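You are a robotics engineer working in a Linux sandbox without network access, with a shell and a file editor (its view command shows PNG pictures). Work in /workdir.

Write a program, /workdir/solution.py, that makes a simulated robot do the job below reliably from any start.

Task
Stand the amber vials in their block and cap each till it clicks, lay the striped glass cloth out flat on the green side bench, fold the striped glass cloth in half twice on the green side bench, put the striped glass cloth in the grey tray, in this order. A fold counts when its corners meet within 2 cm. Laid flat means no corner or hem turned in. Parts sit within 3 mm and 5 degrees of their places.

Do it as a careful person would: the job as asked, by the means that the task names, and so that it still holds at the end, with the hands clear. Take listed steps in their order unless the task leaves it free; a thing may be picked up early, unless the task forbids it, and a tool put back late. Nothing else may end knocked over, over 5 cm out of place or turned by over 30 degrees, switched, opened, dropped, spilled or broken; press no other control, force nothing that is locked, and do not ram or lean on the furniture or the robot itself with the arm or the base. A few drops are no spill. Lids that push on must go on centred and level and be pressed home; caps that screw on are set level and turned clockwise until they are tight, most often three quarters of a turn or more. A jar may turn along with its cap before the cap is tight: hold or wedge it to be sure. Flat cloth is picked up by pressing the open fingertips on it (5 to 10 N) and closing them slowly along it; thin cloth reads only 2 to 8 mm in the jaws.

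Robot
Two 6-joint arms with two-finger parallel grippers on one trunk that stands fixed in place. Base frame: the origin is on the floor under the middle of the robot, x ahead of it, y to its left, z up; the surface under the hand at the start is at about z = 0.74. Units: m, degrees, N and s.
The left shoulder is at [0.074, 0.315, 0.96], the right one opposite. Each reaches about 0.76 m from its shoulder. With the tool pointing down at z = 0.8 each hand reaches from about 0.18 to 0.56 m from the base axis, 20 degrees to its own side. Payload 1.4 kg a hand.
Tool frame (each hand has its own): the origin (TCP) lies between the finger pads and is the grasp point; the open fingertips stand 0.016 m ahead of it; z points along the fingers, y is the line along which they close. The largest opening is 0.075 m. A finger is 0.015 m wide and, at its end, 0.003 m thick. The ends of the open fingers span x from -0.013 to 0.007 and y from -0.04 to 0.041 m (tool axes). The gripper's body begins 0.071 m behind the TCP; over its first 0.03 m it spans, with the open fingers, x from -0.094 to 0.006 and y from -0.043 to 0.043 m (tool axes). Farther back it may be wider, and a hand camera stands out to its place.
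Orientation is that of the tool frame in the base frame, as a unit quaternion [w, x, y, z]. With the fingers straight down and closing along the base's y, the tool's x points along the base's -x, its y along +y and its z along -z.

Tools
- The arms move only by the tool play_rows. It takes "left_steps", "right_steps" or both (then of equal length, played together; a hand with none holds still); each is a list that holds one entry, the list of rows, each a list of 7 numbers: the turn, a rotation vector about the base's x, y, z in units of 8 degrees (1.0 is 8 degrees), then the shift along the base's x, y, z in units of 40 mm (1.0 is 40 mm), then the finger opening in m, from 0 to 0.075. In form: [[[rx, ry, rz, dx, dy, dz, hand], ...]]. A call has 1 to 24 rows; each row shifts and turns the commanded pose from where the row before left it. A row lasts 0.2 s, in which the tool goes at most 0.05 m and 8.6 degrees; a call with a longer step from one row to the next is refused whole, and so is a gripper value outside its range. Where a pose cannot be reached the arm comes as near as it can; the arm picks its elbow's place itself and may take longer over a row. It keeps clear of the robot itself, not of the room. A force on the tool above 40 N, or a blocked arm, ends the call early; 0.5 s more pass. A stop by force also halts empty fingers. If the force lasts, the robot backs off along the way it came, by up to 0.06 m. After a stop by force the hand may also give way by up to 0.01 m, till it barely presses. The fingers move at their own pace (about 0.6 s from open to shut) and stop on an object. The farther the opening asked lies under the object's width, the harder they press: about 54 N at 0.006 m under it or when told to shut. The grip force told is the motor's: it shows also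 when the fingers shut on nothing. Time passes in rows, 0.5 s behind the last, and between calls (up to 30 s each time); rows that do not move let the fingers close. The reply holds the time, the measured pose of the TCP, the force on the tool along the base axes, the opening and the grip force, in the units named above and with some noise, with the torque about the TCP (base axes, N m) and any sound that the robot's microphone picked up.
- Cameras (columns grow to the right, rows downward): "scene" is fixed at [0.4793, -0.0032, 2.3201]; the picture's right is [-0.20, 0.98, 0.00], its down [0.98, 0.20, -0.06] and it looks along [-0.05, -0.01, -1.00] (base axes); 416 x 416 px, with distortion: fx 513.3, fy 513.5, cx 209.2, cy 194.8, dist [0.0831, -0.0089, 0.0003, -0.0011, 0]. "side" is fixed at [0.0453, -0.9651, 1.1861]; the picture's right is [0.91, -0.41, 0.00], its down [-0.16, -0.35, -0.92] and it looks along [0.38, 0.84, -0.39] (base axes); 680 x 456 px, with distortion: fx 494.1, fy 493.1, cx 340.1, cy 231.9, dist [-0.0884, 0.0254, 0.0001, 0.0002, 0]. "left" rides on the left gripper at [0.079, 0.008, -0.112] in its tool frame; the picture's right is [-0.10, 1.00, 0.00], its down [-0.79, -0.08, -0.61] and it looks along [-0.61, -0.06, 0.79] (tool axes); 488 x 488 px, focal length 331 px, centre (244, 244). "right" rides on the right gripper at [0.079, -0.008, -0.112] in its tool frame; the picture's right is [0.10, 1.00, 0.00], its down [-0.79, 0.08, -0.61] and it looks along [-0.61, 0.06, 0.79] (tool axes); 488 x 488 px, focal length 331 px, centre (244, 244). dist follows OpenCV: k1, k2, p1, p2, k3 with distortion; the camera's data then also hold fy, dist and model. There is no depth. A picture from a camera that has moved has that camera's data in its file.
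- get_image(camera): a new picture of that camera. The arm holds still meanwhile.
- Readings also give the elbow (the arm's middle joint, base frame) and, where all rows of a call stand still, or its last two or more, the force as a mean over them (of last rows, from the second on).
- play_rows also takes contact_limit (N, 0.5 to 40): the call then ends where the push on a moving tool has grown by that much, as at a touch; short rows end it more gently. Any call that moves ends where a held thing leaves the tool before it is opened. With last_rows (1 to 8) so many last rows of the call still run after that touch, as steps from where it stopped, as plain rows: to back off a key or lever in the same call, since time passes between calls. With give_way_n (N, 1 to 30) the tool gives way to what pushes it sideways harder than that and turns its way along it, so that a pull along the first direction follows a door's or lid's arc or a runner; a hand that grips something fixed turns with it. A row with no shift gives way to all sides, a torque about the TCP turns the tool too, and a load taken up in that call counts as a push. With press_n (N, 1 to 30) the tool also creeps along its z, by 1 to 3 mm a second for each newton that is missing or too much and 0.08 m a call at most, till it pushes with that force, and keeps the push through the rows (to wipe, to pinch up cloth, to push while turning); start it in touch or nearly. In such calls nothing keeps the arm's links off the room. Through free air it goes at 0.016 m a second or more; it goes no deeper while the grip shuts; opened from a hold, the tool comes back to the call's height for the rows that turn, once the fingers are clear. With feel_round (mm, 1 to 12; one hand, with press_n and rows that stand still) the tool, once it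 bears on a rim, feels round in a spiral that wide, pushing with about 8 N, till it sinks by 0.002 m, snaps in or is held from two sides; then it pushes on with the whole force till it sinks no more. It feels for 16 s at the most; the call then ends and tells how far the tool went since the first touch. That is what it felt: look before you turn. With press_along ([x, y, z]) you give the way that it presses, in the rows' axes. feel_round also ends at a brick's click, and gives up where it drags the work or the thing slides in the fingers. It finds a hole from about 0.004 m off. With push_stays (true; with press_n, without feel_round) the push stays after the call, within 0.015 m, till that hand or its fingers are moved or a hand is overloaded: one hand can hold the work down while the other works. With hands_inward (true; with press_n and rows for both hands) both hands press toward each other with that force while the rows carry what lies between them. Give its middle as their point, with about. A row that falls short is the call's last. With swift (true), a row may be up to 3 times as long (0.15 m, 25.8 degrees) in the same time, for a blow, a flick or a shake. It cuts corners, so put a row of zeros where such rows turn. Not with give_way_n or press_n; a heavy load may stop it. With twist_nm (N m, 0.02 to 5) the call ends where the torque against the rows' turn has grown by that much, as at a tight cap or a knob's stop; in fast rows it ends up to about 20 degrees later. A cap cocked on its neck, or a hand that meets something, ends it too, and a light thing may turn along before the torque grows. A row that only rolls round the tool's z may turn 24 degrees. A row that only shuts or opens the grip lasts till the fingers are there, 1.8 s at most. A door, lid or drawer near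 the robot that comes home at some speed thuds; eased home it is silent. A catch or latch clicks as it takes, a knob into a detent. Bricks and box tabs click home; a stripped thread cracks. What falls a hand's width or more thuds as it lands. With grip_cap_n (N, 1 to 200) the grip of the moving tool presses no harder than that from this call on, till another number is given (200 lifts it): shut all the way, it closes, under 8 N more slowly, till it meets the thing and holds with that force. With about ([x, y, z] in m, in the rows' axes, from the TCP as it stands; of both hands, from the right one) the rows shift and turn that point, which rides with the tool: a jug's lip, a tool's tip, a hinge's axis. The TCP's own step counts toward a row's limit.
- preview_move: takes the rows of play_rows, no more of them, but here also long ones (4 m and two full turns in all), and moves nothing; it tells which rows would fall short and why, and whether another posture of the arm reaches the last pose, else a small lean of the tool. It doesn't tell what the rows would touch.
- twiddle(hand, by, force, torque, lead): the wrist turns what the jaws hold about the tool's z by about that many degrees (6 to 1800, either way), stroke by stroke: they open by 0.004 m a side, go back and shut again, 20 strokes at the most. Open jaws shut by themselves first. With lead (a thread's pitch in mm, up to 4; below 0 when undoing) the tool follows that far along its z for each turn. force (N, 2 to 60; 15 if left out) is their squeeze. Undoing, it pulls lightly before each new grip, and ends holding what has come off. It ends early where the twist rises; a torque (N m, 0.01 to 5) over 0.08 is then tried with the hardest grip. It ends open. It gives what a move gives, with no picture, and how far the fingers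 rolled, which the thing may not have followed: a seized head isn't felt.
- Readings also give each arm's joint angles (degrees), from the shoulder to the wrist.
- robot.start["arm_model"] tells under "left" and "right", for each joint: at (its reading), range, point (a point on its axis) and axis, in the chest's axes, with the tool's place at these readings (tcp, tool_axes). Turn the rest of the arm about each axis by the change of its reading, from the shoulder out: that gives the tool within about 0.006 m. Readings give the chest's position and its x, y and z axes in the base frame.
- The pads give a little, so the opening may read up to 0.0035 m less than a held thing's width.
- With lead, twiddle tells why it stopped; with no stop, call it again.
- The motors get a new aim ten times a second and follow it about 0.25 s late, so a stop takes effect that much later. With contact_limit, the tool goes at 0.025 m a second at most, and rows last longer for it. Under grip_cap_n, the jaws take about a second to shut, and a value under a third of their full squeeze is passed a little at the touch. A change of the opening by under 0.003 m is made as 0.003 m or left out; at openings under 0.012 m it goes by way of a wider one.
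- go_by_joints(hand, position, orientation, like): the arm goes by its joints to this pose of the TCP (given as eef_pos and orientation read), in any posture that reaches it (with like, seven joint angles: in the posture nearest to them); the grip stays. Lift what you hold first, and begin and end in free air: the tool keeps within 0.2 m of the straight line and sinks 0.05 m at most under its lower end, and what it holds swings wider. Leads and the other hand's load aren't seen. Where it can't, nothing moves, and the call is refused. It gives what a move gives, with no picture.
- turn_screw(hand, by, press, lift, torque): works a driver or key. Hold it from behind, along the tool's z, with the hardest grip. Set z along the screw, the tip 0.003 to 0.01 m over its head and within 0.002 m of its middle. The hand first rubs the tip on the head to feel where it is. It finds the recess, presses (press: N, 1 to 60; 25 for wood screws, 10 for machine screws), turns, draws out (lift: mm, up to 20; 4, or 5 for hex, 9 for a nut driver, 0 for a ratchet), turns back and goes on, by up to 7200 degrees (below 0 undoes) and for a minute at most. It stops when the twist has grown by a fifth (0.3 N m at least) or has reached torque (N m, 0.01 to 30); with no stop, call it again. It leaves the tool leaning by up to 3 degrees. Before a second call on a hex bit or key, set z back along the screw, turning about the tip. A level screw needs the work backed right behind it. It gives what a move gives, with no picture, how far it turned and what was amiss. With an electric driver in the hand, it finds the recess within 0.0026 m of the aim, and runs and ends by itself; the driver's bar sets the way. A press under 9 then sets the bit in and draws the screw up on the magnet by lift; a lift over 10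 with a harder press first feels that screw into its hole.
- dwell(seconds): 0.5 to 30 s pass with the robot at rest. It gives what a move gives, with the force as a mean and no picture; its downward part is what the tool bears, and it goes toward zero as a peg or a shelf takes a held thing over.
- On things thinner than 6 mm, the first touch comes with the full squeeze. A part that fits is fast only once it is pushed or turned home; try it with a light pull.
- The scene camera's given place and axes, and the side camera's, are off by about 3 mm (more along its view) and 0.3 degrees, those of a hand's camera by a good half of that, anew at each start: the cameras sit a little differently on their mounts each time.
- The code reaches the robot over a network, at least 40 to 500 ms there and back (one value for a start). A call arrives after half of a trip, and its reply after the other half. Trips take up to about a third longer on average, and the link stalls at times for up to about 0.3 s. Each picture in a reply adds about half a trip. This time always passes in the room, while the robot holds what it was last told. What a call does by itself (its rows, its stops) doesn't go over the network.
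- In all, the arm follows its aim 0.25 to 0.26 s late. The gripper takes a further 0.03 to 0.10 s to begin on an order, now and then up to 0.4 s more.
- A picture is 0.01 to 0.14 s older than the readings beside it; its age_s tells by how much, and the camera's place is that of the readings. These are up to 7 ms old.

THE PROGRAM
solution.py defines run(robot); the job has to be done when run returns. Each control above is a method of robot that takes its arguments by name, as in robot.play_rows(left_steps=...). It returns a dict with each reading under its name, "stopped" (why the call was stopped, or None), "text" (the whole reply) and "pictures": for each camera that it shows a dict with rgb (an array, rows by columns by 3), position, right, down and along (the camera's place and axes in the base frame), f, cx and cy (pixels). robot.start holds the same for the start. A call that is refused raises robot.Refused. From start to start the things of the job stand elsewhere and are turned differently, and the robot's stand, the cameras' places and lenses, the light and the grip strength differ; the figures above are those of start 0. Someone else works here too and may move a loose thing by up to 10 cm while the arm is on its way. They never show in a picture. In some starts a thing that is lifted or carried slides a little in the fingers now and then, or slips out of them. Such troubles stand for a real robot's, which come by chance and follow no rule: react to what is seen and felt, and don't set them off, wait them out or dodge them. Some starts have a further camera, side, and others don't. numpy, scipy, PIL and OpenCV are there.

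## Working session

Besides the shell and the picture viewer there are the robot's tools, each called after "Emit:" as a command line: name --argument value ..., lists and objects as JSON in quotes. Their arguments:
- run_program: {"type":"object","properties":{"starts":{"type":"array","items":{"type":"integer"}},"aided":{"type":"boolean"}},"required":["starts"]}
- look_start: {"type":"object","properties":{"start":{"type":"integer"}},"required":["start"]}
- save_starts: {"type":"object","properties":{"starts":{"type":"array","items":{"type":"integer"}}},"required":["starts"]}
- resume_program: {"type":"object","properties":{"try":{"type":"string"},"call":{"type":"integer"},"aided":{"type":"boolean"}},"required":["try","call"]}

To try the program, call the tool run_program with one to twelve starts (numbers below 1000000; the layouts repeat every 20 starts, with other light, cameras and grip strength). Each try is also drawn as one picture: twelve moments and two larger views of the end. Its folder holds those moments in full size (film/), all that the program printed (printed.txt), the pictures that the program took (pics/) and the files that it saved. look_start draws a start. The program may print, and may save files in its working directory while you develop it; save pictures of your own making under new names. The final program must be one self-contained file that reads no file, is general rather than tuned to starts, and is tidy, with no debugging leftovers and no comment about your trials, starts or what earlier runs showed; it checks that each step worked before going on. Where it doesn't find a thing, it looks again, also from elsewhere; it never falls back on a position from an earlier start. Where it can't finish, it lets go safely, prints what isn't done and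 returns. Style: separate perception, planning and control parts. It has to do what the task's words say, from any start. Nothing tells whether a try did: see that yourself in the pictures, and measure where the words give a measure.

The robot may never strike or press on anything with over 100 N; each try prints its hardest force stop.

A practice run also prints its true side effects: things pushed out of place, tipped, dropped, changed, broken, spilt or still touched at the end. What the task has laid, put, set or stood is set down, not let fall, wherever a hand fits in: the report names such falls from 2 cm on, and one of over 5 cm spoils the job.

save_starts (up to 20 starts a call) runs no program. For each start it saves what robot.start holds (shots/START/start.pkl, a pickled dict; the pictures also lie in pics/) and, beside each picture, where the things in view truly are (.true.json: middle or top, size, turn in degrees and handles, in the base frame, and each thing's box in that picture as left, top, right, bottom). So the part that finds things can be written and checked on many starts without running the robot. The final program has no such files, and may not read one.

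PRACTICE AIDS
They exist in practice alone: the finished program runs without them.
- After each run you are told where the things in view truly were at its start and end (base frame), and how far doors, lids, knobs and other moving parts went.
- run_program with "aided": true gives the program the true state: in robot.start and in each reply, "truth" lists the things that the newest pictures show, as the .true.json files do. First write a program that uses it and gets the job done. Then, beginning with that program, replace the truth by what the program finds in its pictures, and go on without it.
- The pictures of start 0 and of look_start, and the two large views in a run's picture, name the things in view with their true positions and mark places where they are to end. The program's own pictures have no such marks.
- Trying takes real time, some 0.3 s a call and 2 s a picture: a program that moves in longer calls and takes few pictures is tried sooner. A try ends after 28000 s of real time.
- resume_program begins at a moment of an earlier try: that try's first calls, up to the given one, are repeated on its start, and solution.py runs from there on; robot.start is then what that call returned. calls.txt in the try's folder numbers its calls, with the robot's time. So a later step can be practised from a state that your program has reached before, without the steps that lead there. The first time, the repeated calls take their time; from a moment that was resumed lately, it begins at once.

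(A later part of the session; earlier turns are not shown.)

```bash
cd /workdir; cat src/d_ucloth.py src/d_ctrl.py
```

```text
class Fingertips:
    """Pinches cloth, carries it and lets it go."""

    def __init__(self, arms):
        self.arms, self.angles = arms, {hand: np.zeros(3) for hand in HANDS}

    def place(self, hand):
        p, R = self.arms.goal[hand]
        return vec(*(p + R @ TIP), *self.angles[hand])

    def tip(self, hand):
        p, R = self.arms.pose(hand)
        return p + R @ TIP

    def apart(self):
        return norm(self.tip("left") - self.tip("right"))

    def holds(self, hand):
        return self.arms.jaws[hand] == 0 and self.arms.opening(hand) > 0.0002

    def through(self, stations, speed):
        stopped = self.arms.through(stations, speed=speed)
        if stopped:
            raise Trouble("the hands were stopped: " + stopped)

    def go(self, poses, jaws=OPEN):
        """Takes empty hands to {hand: pose}, well above all that is on the bench."""
        arms, height = self.arms, BENCH_Z + 0.12

        def high(hand, pose):
            return pose if pose[0][2] > height - 0.01 else moved(arms.model[hand], pose, (height - pose[0][2]) * UP)

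        stations = [{h: high(h, arms.goal[h]) for h in poses if arms.goal[h][0][2] <= height - 0.01},
                    {h: (*high(h, pose), jaws) for h, pose in poses.items()},
                    {h: pose for h, pose in poses.items() if pose[0][2] <= height - 0.01}]
        self.through([station for station in stations if station], 0.22)

    def park(self, *hands):
        self.go({hand: lookout(self.arms.model[hand], 45, 45) for hand in hands})

    def carry(self, *stops, speed=0.15):
        """Moves hands that hold the cloth through stops, each {hand: place}."""
        arms, hands = self.arms, list(stops[0])
        places = {h: np.array([self.place(h)] + [stop[h] for stop in stops]) for h in hands}
        steps = [np.diff(places[h], axis=0) for h in hands]
        seconds = np.max([np.maximum(np.linalg.norm(s[:, :3], axis=1) / speed, np.linalg.norm(s[:, 3:], axis=1) / 35)
                          for s in steps], axis=0)
        counts = np.maximum(np.ceil(seconds / ROW_TIME), 1).astype(int)
        poses = {h: plan_carry(arms.model[h], arms.goal[h], places[h], counts) for h in hands}
        if any(track is None for track in poses.values()):
            note(places)
            raise Trouble("a place is out of reach")
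        self.angles.update({h: places[h][-1, 3:] for h in hands})
        stopped = arms.follow({h: [(p, R, 0.0) for p, R in poses[h]] for h in hands})
        if stopped:
            raise Trouble("the hands were stopped: " + stopped)
        if not all(map(self.holds, hands)):
            raise Trouble("the cloth slipped out of the fingers")

    def over(self, places, height):
        """The poses at this height over {hand: place}."""
        poses = {h: exact_pose(place) for h, place in places.items()}
        return {h: (p + height * UP, R) if height < 0.021 else moved(self.arms.model[h], (p, R), height * UP)
                for h, (p, R) in poses.items()}

    def hover(self, places, wide):
        """Brings the open fingertips close over {hand: place}."""
        self.go(self.over(places, 0.05), wide)
        self.through([self.over(places, 0.015)], 0.1)
        self.arms.settle(*places, within=0.002)

    def rub(self, places, first, last, newtons, sweep=0 * UP):
        """Presses the fingertips down, slowly changes their opening, and lifts them a little.

        Two hands meanwhile move along the line between them, so that they neither pull nor push the cloth there."""
        arms, drift = self.arms, dict.fromkeys(places, sweep)
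        for hand in places if len(places) > 1 else ():
            way = unit((places[other(hand)] - places[hand])[:3])
            drift[hand] = (first - last) / 2 * abs(direction(places[hand][3] + 90) @ way) * way
        done = 0.0
        for _ in range(3):
            poses = self.over({h: shifted(place, done * drift[h]) for h, place in places.items()}, -0.001)
            stopped = arms.through([{h: (*pose, first + done * (last - first)) for h, pose in poses.items()}], speed=0.04)
            stopped = stopped or arms.push({h: -newtons * UP for h in places}, rows=2)
            note("  pressed", *[(h[0], np.round((self.tip(h) - places[h][:3]) * 1e3), np.round(places[h][3:5]), float(arms.force(h)[2])) for h in places])
            parts = np.r_[np.linspace(done, 1, int((1 - done) * abs(last - first) / 0.007) + 2)[1:], 1, 1, 1, 1]
            stopped = stopped or arms.send({h: [(arms.told[h][0] + (s - done) * drift[h], arms.told[h][1], first + s * (last - first))
                                                for s in parts] for h in places})
            if not stopped or "held thing" not in stopped:
                break
            done = max(np.clip((arms.opening(h) - first) / (last - first), 0, 1) for h in places)
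            done = 1.0 if done > 0.75 else done
        if stopped:
            arms.hold(dict.fromkeys(places, last), rows=4)
        self.through([self.over({h: shifted(place, drift[h]) for h, place in places.items()}, 0.02)], 0.06)
        self.angles.update({h: place[3:] for h, place in places.items()})

    def pinch(self, places, wide, newtons=8.0, sweep=0 * UP):
        if any(place is None for place in places.values()):
            raise Trouble("the cloth is out of reach")
        mark_places(places)
        self.hover(places, wide)
        self.rub(places, wide, 0.0, newtons, sweep)
        note("  lifted", *[(h[0], self.arms.opening(h)) for h in places])
        if not all(map(self.holds, places)):
            raise Trouble("the fingers did not catch the cloth")

    def iron(self, hand, stroke, newtons):
        mark_places({hand: shifted(stroke.place, stroke.sweep)})
        self.hover({hand: stroke.place}, stroke.FIRST)
        self.rub({hand: stroke.place}, stroke.FIRST, stroke.LAST, newtons, stroke.sweep)

    def scoop(self, hand, scoop):
        """Slides one fingertip along the bench under a crease, and shuts the other on it."""
        arms, place, wide = self.arms, scoop.place, scoop.WIDE
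        if place is None:
            raise Trouble("the cloth is out of reach")
        before = {hand: shifted(place, -scoop.RUN_UP * scoop.inward)}
        self.hover(before, wide)
        self.through([self.over(before, 0.001)], 0.04)
        arms.push({hand: -3 * UP}, rows=2)
        p, R = arms.told[hand]
        track = [(p + s * scoop.RUN_UP * scoop.inward, R, wide) for s in (0.25, 0.5, 0.75, 1, 1)]
        track += [(track[-1][0] - s * scoop.half, R, (1 - s) * wide) for s in (0.15, 0.3, 0.45, 0.6, 0.8, 1, 1, 1, 1)]
        if arms.send({hand: track}):
            arms.hold({hand: 0.0}, rows=4)
        self.through([self.over({hand: shifted(place, -scoop.half)}, 0.02)], 0.06)
        self.angles[hand] = place[3:]
        note("  lifted", arms.opening(hand))
        if not self.holds(hand):
            raise Trouble("the fingers did not catch the cloth")

    def smooth_out(self, hands, wide):
        """Lets go of cloth that is held just over the bench, and draws out the pleat that the pinch made."""
        places = {h: bench_place(self.arms.model[h], at_height(self.place(h), BENCH_Z), *self.angles[h][:2]) for h in hands}
        if any(place is None for place in places.values()):
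            return self.release(*hands)
        self.through([self.over(places, 0.008)], 0.06)
        self.rub(places, 0.0, wide, 5.0)

    def part(self):
        """Moves each hand out to its own side, away from the other."""
        for hand in HANDS:
            p, R = self.arms.told[hand]
            self.arms.send({hand: [(p + 0.045 * SIDE[hand] * LEFT + 0.01 * UP, R, self.arms.jaws[hand])]})
            self.arms.relax(hand)

    def release(self, *hands):
        """Opens the fingers and draws them back."""
        arms = self.arms
        arms.send({h: [(*arms.told[h], opening) for opening in (0.008, 0.016, 0.025)] for h in hands})
        arms.through([{h: moved(arms.model[h], arms.goal[h], 0.02 * UP - 0.035 * arms.goal[h][1][:, 2]) for h in hands}], speed=0.1)


# =====================================================================================================
# Control
# =====================================================================================================

ROW_SHIFT, ROW_TURN, ROW_TIME, ROWS_PER_CALL = 0.04, 8.0, 0.2, 24
JOINT_STIFFNESS = vec(80, 80, 80, 10, 10, 10)


class Trouble(Exception):
    """A step that did not work."""


class Friction:
    """How far an arm's joints trail their command: by an offset, and by a lag against the way each last moved."""

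    def __init__(self):
        self.state = np.column_stack([np.zeros(6), np.radians([0.18, 0.8, 0.55, 0.4, 0.35, 0.3])])
        self.doubt = np.tile(np.diag(np.radians([0.3, 0.1]) ** 2), (6, 1, 1))
        self.side = np.zeros(6)

    def commands(self, at, command, path):
        """Joint commands with which joints that stand at these angles follow the path."""
        commands = []
        for wanted in path:
            moving = np.abs(wanted - at) > np.radians(0.06)
            self.side, at = np.where(moving, np.sign(wanted - at), self.side), np.where(moving, wanted, at)
            command = np.where(moving, wanted + self.state[:, 0] + self.side * self.state[:, 1], command)
            commands.append(command)
        return commands

    def blur(self, degrees):
        self.doubt[:, 0, 0] += np.radians(degrees) ** 2

    def learn(self, trail):
        for j in np.nonzero(self.side)[0]:
            slope = vec(1, self.side[j])
            gain = self.doubt[j] @ slope / (slope @ self.doubt[j] @ slope + np.radians(0.18) ** 2)
            self.state[j] += gain * (trail[j] - slope @ self.state[j])
            self.doubt[j] += np.diag(np.radians([0.04, 0.01]) ** 2) - np.outer(gain, slope @ self.doubt[j])


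class Arms:
    """Moves the two hands. All poses are true ones; the arm models turn them into the robot's own."""

    def __init__(self, robot):
        self.robot, self.reading, self.heard = robot, robot.start, ""
        self.model = {h: ArmModel(robot.start, h) for h in HANDS}
        self.friction = {h: Friction() for h in HANDS}
        self.told = {h: self.read(h) for h in HANDS}
        self.goal = {h: self.pose(h) for h in HANDS}
        self.jaws = {h: OPEN for h in HANDS}

    def read(self, hand):
        w, x, y, z = self.reading[hand + "_orientation"]
        return np.array(self.reading[hand + "_eef_pos"], float), Rotation.from_quat([x, y, z, w]).as_matrix()

    def joints(self, hand):
        return self.model[hand].solve(*self.read(hand))[0]

    def pose(self, hand):
        return self.model[hand].pose(self.joints(hand))

    def opening(self, hand):
        return float(self.reading[hand + "_opening"])

    def force(self, hand):
        return np.array(self.reading.get(hand + "_mean force", self.reading[hand + "_force"]), float)

    def picture(self, camera, **options):
        picture = self.robot.get_image(camera=camera)["pictures"][camera]
        return HandView(picture, self.model[camera], self.opening(camera), **options) if camera in HANDS else View(picture)

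    def send(self, tracks, **options):
        """Plays one commanded (position, axes, opening) per row and hand. Tells why it stopped, if it did."""
        rows, paths = {h: [] for h in tracks}, {h: [self.told[h]] for h in tracks}
        for row in zip(*tracks.values()):
            steps = {h: (rotvec(R @ paths[h][-1][1].T), p - paths[h][-1][0]) for h, (p, R, _) in zip(tracks, row)}
            longest = max(max(np.degrees(norm(turn)) / 8.5, norm(shift) / 0.049) for turn, shift in steps.values())
            parts = int(longest) + 1
            for (hand, (turn, shift)), (_, _, jaws) in list(zip(steps.items(), row)) * parts:
                values = *np.degrees(turn) / parts / ROW_TURN, *shift / parts / ROW_SHIFT, np.clip(jaws, 0, OPEN)
                rows[hand].append([round(float(v), 6) for v in values])
                paths[hand].append((paths[hand][-1][0] + shift / parts, rot(turn / parts) @ paths[hand][-1][1]))
        count, self.heard = len(next(iter(rows.values()))), ""
        size = int(np.ceil(count / np.ceil(count / ROWS_PER_CALL)))
        for first in range(0, count, size):
            try:
                self.reading = self.robot.play_rows(**{h + "_steps": [rows[h][first:first + size]] for h in rows}, **options)
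            except self.robot.Refused as refusal:
                self.relax(*rows)
                return str(refusal)
            self.heard += self.reading["text"]
            for hand in rows:
                self.jaws[hand], self.told[hand] = rows[hand][first:first + size][-1][6], paths[hand][first:first + size + 1][-1]
            stopped = self.reading["stopped"] or next((key for key in self.reading if "out of reach" in key), None)
            if stopped:
                self.relax(*rows)
                return stopped
        return None

    def relax(self, *hands):
        """Makes the pose that a hand has got to its command and its goal, so that it no longer presses or pulls."""
        for hand in hands:
            at, self.told[hand] = self.reading, self.read(hand)
            try:
                self.reading = self.robot.go_by_joints(hand=hand, position=at[hand + "_eef_pos"],
                                                       orientation=at[hand + "_orientation"], like=at[hand + "_joint angles"])
            except self.robot.Refused:
                self.friction[hand].blur(1.0)
            self.goal[hand], self.friction[hand].side = self.pose(hand), np.zeros(6)

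    def follow(self, tracks, **options):
        """Leads the hands along true (position, axes, opening) rows, allowing for the joints' friction."""
        commanded = {}
        for hand, track in tracks.items():
            model, path = self.model[hand], [self.model[hand].joints(p, R) for p, R, _ in track]
            commands = self.friction[hand].commands(self.joints(hand), model.solve(*self.told[hand])[0], path)
            commanded[hand] = [(*model.forward(q), row[2]) for q, row in zip(commands, track)]
            self.friction[hand].blur(0.1 * min(norm(path[-1] - self.joints(hand)), 1.0))
            self.goal[hand] = track[-1][:2]
        return self.send(commanded, **options)

    def through(self, stations, speed=0.2, **options):
        """Moves through stations, each {hand: (position, axes[, opening])}; the hands arrive together."""
        return self.follow(plan_rows(self.model, self.goal, self.jaws, stations, speed), **options)

    def move(self, hand, p, R=None, jaws=None, **options):
        R = self.goal[hand][1] if R is None else R
        return self.through([{hand: (p, R, self.jaws[hand] if jaws is None else jaws)}], **options)

    def shift(self, hand, by, **options):
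        return self.move(hand, self.goal[hand][0] + by, **options)

    def hold(self, jaws, rows=1, **options):
        """Keeps the commands and sets the {hand: opening}."""
        return self.send({h: [(*self.told[h], jaws[h])] * rows for h in jaws}, **options)

    def settle(self, *hands, within=0.001, tries=2):
        """Brings hands that are in free air closer to their goals."""
        for attempt in range(tries + 1):
            tracks = {}
            for hand in hands:
                self.friction[hand].learn(self.model[hand].solve(*self.told[hand])[0] - self.joints(hand))
                (p, R), (goal, axes) = self.pose(hand), self.goal[hand]
                if norm(p - goal) > within or norm(rotvec(R @ axes.T)) > 12 * within:
                    tracks[hand] = [(goal, axes, self.jaws[hand])]
            if not tracks or attempt == tries or self.follow(tracks):
                return

    def lead(self, hand, force):
        """By how much the joints' commands must lead the joints for this force at the TCP."""
        points, axes, tcp, _ = self.model[hand].chain(self.joints(hand))
        return np.cross(axes, tcp - points) @ force / JOINT_STIFFNESS

    def push(self, forces, rows=4):
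        """Adds {hand: force} to what the hands exert."""
        tracks = {}
        for hand, force in forces.items():
            model, lead = self.model[hand], self.lead(hand, force)
            told = model.solve(*self.told[hand])[0]
            tracks[hand] = [(*model.forward(told + lead * min(k / rows, 1)), self.jaws[hand]) for k in range(1, rows + 2)]
        return self.send(tracks)

    def feel_down(self, hand, newtons):
        """Presses what is held down and feels round until it sinks."""
        if not self.hold({hand: self.jaws[hand]}, rows=2, press_n=newtons, press_along=[0, 0, -1], feel_round=5):
            self.relax(hand)
```

```bash
cd /workdir; cat src/c_uplan.py
```

```text
# =====================================================================================================
# Planning: holding cloth. A place is (x, y, z, heading, tilt, roll) of a hand's fingertips.
# =====================================================================================================

TIP = vec(0.003, 0.0, 0.016)
AHEAD, LEFT = vec(1, 0, 0), vec(0, 1, 0)
SIDE = {"left": 1.0, "right": -1.0}
MOST_TWIST, PINCH_TILT, CLEAN_CORNER = 108.0, 18.0, 0.8


def other(hand):
    return HANDS[1 - HANDS.index(hand)]


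def shifted(place, by):
    return place + np.r_[by, 0, 0, 0]


def least_angle(model, tips, axes_at, least, most):
    """The angle nearest to zero at which the arm reaches all these tips with these axes, or None."""
    def reached(angle):
        R = axes_at(angle)
        return all(model.margin(tip - R @ TIP, R) > 4 for tip in tips)

    good = next((angle for angle in sorted(range(least, most + 1, 5), key=abs) if reached(angle)), None)
    if good:
        bad = good - 5 * np.sign(good)
        for _ in range(4):
            good, bad = ((good + bad) / 2, bad) if reached((good + bad) / 2) else (good, (good + bad) / 2)
    return good


def bench_place(model, point, heading, tilt=PINCH_TILT, roll=0.0):
    """The place on this point with a tilt as near to the wished one as the arm reaches, or None."""
    tips = [at_height(point + out * direction(model.radial(point)), BENCH_Z + up) for out, up in ((0.012, 0.02), (-0.015, -0.004))]
    extra = least_angle(model, tips, lambda angle: tool_axes(heading, tilt + angle, roll), -45, int(50 - tilt))
    return None if extra is None else vec(*point[:3], heading, tilt + extra, roll)


def nearest_heading(model, point, heading):
    """The heading or its opposite, whichever twists the wrist less."""
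    return model.radial(point) + wrap(2 * (heading - model.radial(point))) / 2


def leaning(model, tip, axes):
    """The pose with the fingertips here and these axes, but leaning away from the arm's base as far as it must."""
    axis = np.cross(direction(model.radial(tip)), UP)

    def axes_at(angle):
        return rot(np.radians(angle) * axis) @ axes

    angle = least_angle(model, [tip], axes_at, -40, 45 if tip[2] < BENCH_Z + 0.04 else 100)
    return None if angle is None else (tip - axes_at(angle) @ TIP, axes_at(angle))


def carry_pose(model, place):
    return leaning(model, place[:3], tool_axes(*place[3:]))


def moved(model, pose, by):
    """The pose shifted by so much, leaning if it must."""
    p, R = pose
    return leaning(model, p + R @ TIP + by, R) or (p + by, R)


def turned(model, point, heading, tilt=0.0):
    """The place at this point whose heading is as near to the given one as the wrist allows."""
    radial = model.radial(point)
    return vec(*point, radial + np.clip(heading - radial, -MOST_TWIST, MOST_TWIST), tilt, 0)


def reachable(model, places):
    return all(carry_pose(model, place) is not None for a, b in zip(places, places[1:]) for place in np.linspace(a, b, 4))


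def plan_carry(model, start, stops, counts):
    """Poses from the start pose through the places, with so many rows from each to the next; None if out of reach."""
    places = np.vstack([np.linspace(a, b, count + 1)[1:] for a, b, count in zip(stops, stops[1:], counts)])
    poses = [carry_pose(model, place) for place in np.vstack([stops[0], places])]
    if any(pose is None for pose in poses):
        return None
    first = rotvec(start[1] @ poses[0][1].T)
    fade = min(1 + np.degrees(norm(first)) / 5, len(places))
    axes = [rot(first * max(1 - row / fade, 0)) @ R for row, (_, R) in enumerate(poses)][1:]
    return [(place[:3] - R @ TIP, R) for place, R in zip(places, axes)]


def plan_pinch(model, room, point, wish, turn=0.0):
    """(cost, place) for a pinch at the point that closes about across the wished heading and is then turned by so much."""
    cloud, best = hand_cloud(model, 0.06), (np.inf, None)
    for change, flip in ((change, flip) for change in sorted(range(-90, 91, 15), key=abs) for flip in (0, 180)):
        twist = wrap(wish + change + flip - model.radial(point))
        cost = (change / 30) ** 2 + abs(twist) / 300 + max(abs(twist) - 100, abs(twist + turn) - 100, 0) / 20
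        place = bench_place(model, point, model.radial(point) + twist) if cost < best[0] else None
        if place is not None and point[0] - 0.022 * abs(direction(place[3])[1]) > room.wall - BENCH_DEPTH + 0.003:
            gap = room.clearance(point + (cloud - TIP) @ tool_axes(*place[3:]).T)
            cost += abs(place[4] - PINCH_TILT) / 25 + (place[4] < 10) + (3 * max(1 - gap / 0.01, 0)) ** 2
            best = (cost, place) if cost < best[0] else best
    return best


class Nip:
    """A grip on both layers at an edge: one fingertip pins them, and the other sweeps the edge up against it."""

    def __init__(self, model, edge, inward):
        self.wide, self.depth = OPT["nip"], OPT["nip"] - OPT["margin"]
        heading, self.sweep = bearing(inward) - 90, (self.wide / 2 + 0.005) * inward
        middle, roll = edge + (self.depth - self.wide / 2) * inward + 0.001 * UP, np.degrees(0.0025 / self.wide)
        places = [bench_place(model, point, heading, roll=roll) for point in (middle, middle + self.sweep)]
        self.place = None if any(place is None for place in places) else vec(*middle, *max(places, key=lambda place: place[4])[3:])


class Stroke:
    """Draws cloth taut: one fingertip pins it, and the other slides from there along a way to an end."""

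    FIRST, LAST = 0.012, 0.074

    def __init__(self, model, room, end, way):
        self.sweep, self.place, least = (self.LAST - self.FIRST) / 2 * way, None, 12.0
        last, cloud = end - self.LAST / 2 * way, hand_cloud(model, self.LAST)
        for heading in (model.radial(last) + wrap(bearing(way) + turn - model.radial(last)) for turn in (90, -90)):
            places = [bench_place(model, point, heading) for point in (last, last - self.sweep)]
            if all(place is not None for place in places):
                tilt = max((place[4] for place in places), key=lambda tilt: abs(tilt - PINCH_TILT))
                gap = room.clearance(last + (cloud - TIP) @ tool_axes(heading, tilt).T)
                cost = abs(tilt - PINCH_TILT) / 10 + abs(heading - model.radial(last)) / 100 + (4 * max(1 - gap / 0.01, 0)) ** 2
                if cost < least:
                    self.place, least = vec(*(last - self.sweep), heading, tilt, 0), cost


class Scoop:
    """A flat grip on a crease: the hand lies on its side, and the lower fingertip goes under the crease's bulge."""

    WIDE, ROLL, UNDER, RUN_UP = 0.045, 42.0, 0.016, 0.028

    def __init__(self, model, edge, inward):
        heading, self.inward = bearing(inward) - 90, inward
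        self.half = (self.WIDE / 2 + 0.003) * tool_axes(heading, 0, self.ROLL)[:, 1]
        self.place = bench_place(model, edge + self.UNDER * inward + self.half, heading, 0.0, self.ROLL)


def plan_slide(model, mark, handle, heading, goal):
    """(share, poses) for sliding a landmark by this point of it toward the goal: all the way if one grip reaches, else half."""
    for share in (1.0, 0.5):
        steps = np.linspace(mark.pose, mark.pose + share * (goal - mark.pose), 9)
        turn = nearest_heading(model, steps[4], heading + np.degrees(steps[4, 2])) - np.degrees(steps[4, 2])
        for tilt in sorted(range(-15, 46, 5), key=abs):
            poses = [exact_pose(vec(*mark.placed(handle, (*step, 0)), np.degrees(step[2]) + turn, tilt, 0)) for step in steps]
            if min(model.margin(p + z * UP, R) for p, R in poses for z in (0, 0.07)) > 3:
                return share, poses
    return 0.0, None


def plan_turnover(start, end, apex, lean):
    """Places for carrying an end of the cloth over onto the other end, the fingers coming to point back at the crease."""
    return [start + share * (end - start) + (0, 0, height, 0, 0, -share * lean)
            for share, height in ((0.25, 0.63 * apex), (0.5, apex), (0.75, 0.67 * apex), (0.92, 0.042), (1, 0.011))]


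def plan_stow(tray):
    """Places for drawing the folded cloth by its crease over the tray's rim and along its floor."""
    return [vec(*tray.placed((along, -0.004, BENCH_Z + height)), np.degrees(tray.pose[2]) - 90, 0, roll) for along, height, roll in
            ((0.22, OPT["over"], 42), (0.1, OPT["over"], 42), (-0.06, 0.04, 32), (-0.11, 0.018, 25))]


def plan_lay(end, way, top, run, lean=0.0):
    """Places for laying what hangs from this height, as the fingertips go so far along the way to the end.

    The path is shallowest where the cloth touches down, so that its hem trails and does not curl under."""
    roll = lean * np.sign(np.cross(way, direction(end[3]))[2])
    return [shifted(end, height * UP - back * way) + (0, 0, 0, 0, 0, share * roll) for back, height, share in
            ((run, top, 0), (0.55 * run + 0.014, 0.64 * top + 0.01, 0), (0.03, 0.027, 0.9), (0, 0.008 + 0.0002 * lean, 1))]


def exact_pose(place):
    R = tool_axes(*place[3:])
    return place[:3] - R @ TIP, R


def arm_gap(models, places):
    """The least distance between the two arms with the fingertips at these places or close over them."""
    gaps = []
    for height in (0.0, 0.06):
        left, right = (models[h].balls(*exact_pose(shifted(places[h], height * UP))) for h in HANDS)
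        gaps.append((np.linalg.norm(left[:, None, :3] - right[:, :3], axis=2) - left[:, 3:] - right[:, 3]).min())
    return min(gaps)


# =====================================================================================================
# Planning: where to take the cloth next in order to spread it
# =====================================================================================================

class Grasp:
    """Tips of the cloth to be pinched, {hand: tip}. For a long edge, side is 1 if the cloth lies beyond it, else -1."""

    def __init__(self, merit, tips, side=0):
        self.merit, self.tips, self.side = merit, tips, side

    def turn(self, hand):
        """How far the hand must turn, after the pinch, for the cloth to hang untwisted from left to right."""
        tip, across = self.tips[hand], self.tips[other(hand)].point - self.tips[hand].point
        return wrap(-90 * SIDE[hand] - bearing(tip.long if self.side and tip.is_corner() and tip.long @ across > 0 else across))


def tip_pairs(seen):
    return [dict(left=a, right=b) for a in seen.tips for b in seen.tips if a.point[1] - b.point[1] > 0.2]


def edge_grasps(seen):
    """The long edges that show: by two like corners, or by a corner and the tip toward which its hem runs."""
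    for tips in tip_pairs(seen):
        corner, end = sorted(tips.values(), key=lambda tip: -tip.match)
        way, length = unit(end.point - corner.point), norm(end.point - corner.point)
        if not corner.is_corner() or not 0.28 < length < 0.505:
            continue
        across = np.cross(unit(tips["left"].point - tips["right"].point), UP)
        side = np.sign((corner.short - corner.long * (corner.short @ way)) @ across)
        hem = max(seen.shows_hem(corner.point, end.point, side * across),
                  seen.shows_hem(corner.point, corner.point + 0.33 * corner.long, corner.short) - 0.2)
        askew = np.degrees(np.arccos(np.clip(corner.long @ way, -1, 1)))
        if end.is_corner() and end.red_hem == corner.red_hem and end.long @ way < 0 and askew < 60 and hem > 0.1:
            yield Grasp(1 + corner.match + 2 * end.match + hem / 2 - 2 * abs(length - CLOTH_LENGTH), tips, side)
        elif end.match < 0.8 and askew < 25 and hem > 0.4 and length > 0.34:
            yield Grasp(corner.match + hem - 5 * abs(length - CLOTH_LENGTH) - askew / 50, tips, side)


def far_grasps(seen):
    """Pairs of tips that lie far apart."""
    return [Grasp(10 * length + 0.4 * sum(tip.is_corner() for tip in tips.values()), tips) for tips in tip_pairs(seen)
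            for length in [norm(tips["left"].point - tips["right"].point)] if length > 0.32]


def single_grasps(seen, models, last):
    """Single tips: corners and those that stick out far, but not the one that was held last."""
    middle = seen.cells.mean(axis=0)
    return [Grasp(10 * norm(tip.point - (middle if last is None else last)) + tip.is_corner(), {hand: tip})
            for tip in seen.tips for hand in [min(HANDS, key=lambda hand: models[hand].distance(tip.point))]]


def unfolding_grasps(quad):
    """For a cloth that lies folded, the free corners of its top layer."""
    left, right = (min(quad.seen.tips, key=lambda tip: norm(tip.point - corner)) for corner in quad.corners[[3, 2]])
    return [Grasp(0, dict(left=left, right=right), -1)] * quad.is_folded(1) + [Grasp(0, dict(left=left))] * quad.is_folded(2)


def handy_grasps(seen, models):
    """Any places along the outline, the better the nearer they are to the middle of a hand's reach."""
    tips = [Tip(seen, number) for number in range(0, len(seen.outline), 30)]
    return [Grasp(-10 * norm(tip.point - models[hand].middle), {hand: tip}) for tip in tips for hand in HANDS]


class SpreadPlan:
    """Chooses the grasps that take the cloth from a heap to a diagonal, to a long edge, and by its edges till it lies flat."""

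    def __init__(self, models):
        self.models, self.held, self.shunned = models, None, []
        self.widest, self.stale, self.diagonals, self.misses, self.steps = 0.0, 0, 0, 0, 0
        self.open_looks, self.free, self.flawed, self.wide = 0, np.zeros(4), np.zeros(4), None

    def is_done(self, quad):
        """Whether the cloth lies flat. The longer it has been worked on, the less sharply its corners need show."""
        self.open_looks += quad.is_open()
        self.flawed = np.where(self.free, 1.5, self.flawed) * (quad.matches < CLEAN_CORNER) * quad.is_open()
        self.free = np.zeros(4)
        return quad.is_flat(np.interp(self.open_looks, (4, 10), (CLEAN_CORNER, 0.55)))

    def stuck_corner(self, quad):
        """The number of a corner that stays turned in although it has hung free, or None."""
        number = int(np.argmin(np.where(self.flawed >= 1, quad.matches, 2)))
        if self.flawed[number] < 1 or np.sort(quad.matches)[2] < 0.55:
            return None
        self.flawed[number] -= 0.5 + (self.flawed[number] < 1.2)
        return number

    def best_of(self, grasps, room):
        """(grasp, {hand: place}) for the best of the grasps that the hands can make, or None."""
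        def worth(grasp):
            return grasp.merit - sum(norm(tip.point - point) < 0.025 for tip in grasp.tips.values() for point in self.shunned) / 2

        best = (-np.inf, None)
        for grasp in sorted(grasps, key=worth, reverse=True)[:8]:
            if worth(grasp) > best[0]:
                plans = {hand: plan_pinch(self.models[hand], room, tip.point + 0.62 * self.wide * tip.inward, bearing(tip.inward),
                                          grasp.turn(hand) if len(grasp.tips) > 1 else 0.0) for hand, tip in grasp.tips.items()}
                places, cost = {hand: plan[1] for hand, plan in plans.items()}, sum(plan[0] for plan in plans.values())
                if cost < 25 and (len(places) == 1 or arm_gap(self.models, places) > 0.012) and worth(grasp) - cost / 15 > best[0]:
                    best = (worth(grasp) - cost / 15, (grasp, places))
        return best[1]

    def choose(self, quad, room):
        """(grasp, {hand: place}) for the next step, or None. Sets how wide the fingers are to open."""
        seen, fresh = quad.seen, self.steps == self.misses
        self.widest, self.stale = max(self.widest, seen.area), 0 if seen.area > self.widest + 0.04 else self.stale + 1
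        self.steps, self.wide = self.steps + 1, OPT["top"] + 0.006 * self.misses
        choice = self.best_of(unfolding_grasps(quad), room) if fresh and self.misses < 2 else None
        if choice is not None:
            return choice
        self.wide = 0.045 + 0.012 * (self.misses % 3)
        edges = [grasp for grasp in edge_grasps(seen) if self.stale < (9 if seen.area > 0.88 else 4 if grasp.merit > 2 else 3)]
        pairs = far_grasps(seen) if self.diagonals < 2 and (not fresh or seen.area > 0.4) else []
        for grasps in (edges, pairs, single_grasps(seen, self.models, self.held)):
            choice = choice or self.best_of(grasps, room)
        return choice or self.best_of(handy_grasps(seen, self.models), room)

    def worked(self, grasp, held):
        self.widest, self.diagonals = self.widest * abs(grasp.side), (self.diagonals + 1) * (len(grasp.tips) > 1 and not grasp.side)
        self.held, self.misses, self.shunned, self.free = held, 0, [], vec(-1, -1, 1, 1) * grasp.side > 0

    def failed(self, grasp):
        self.misses, self.shunned = self.misses + 1, self.shunned + [tip.point for tip in grasp.tips.values()]
```

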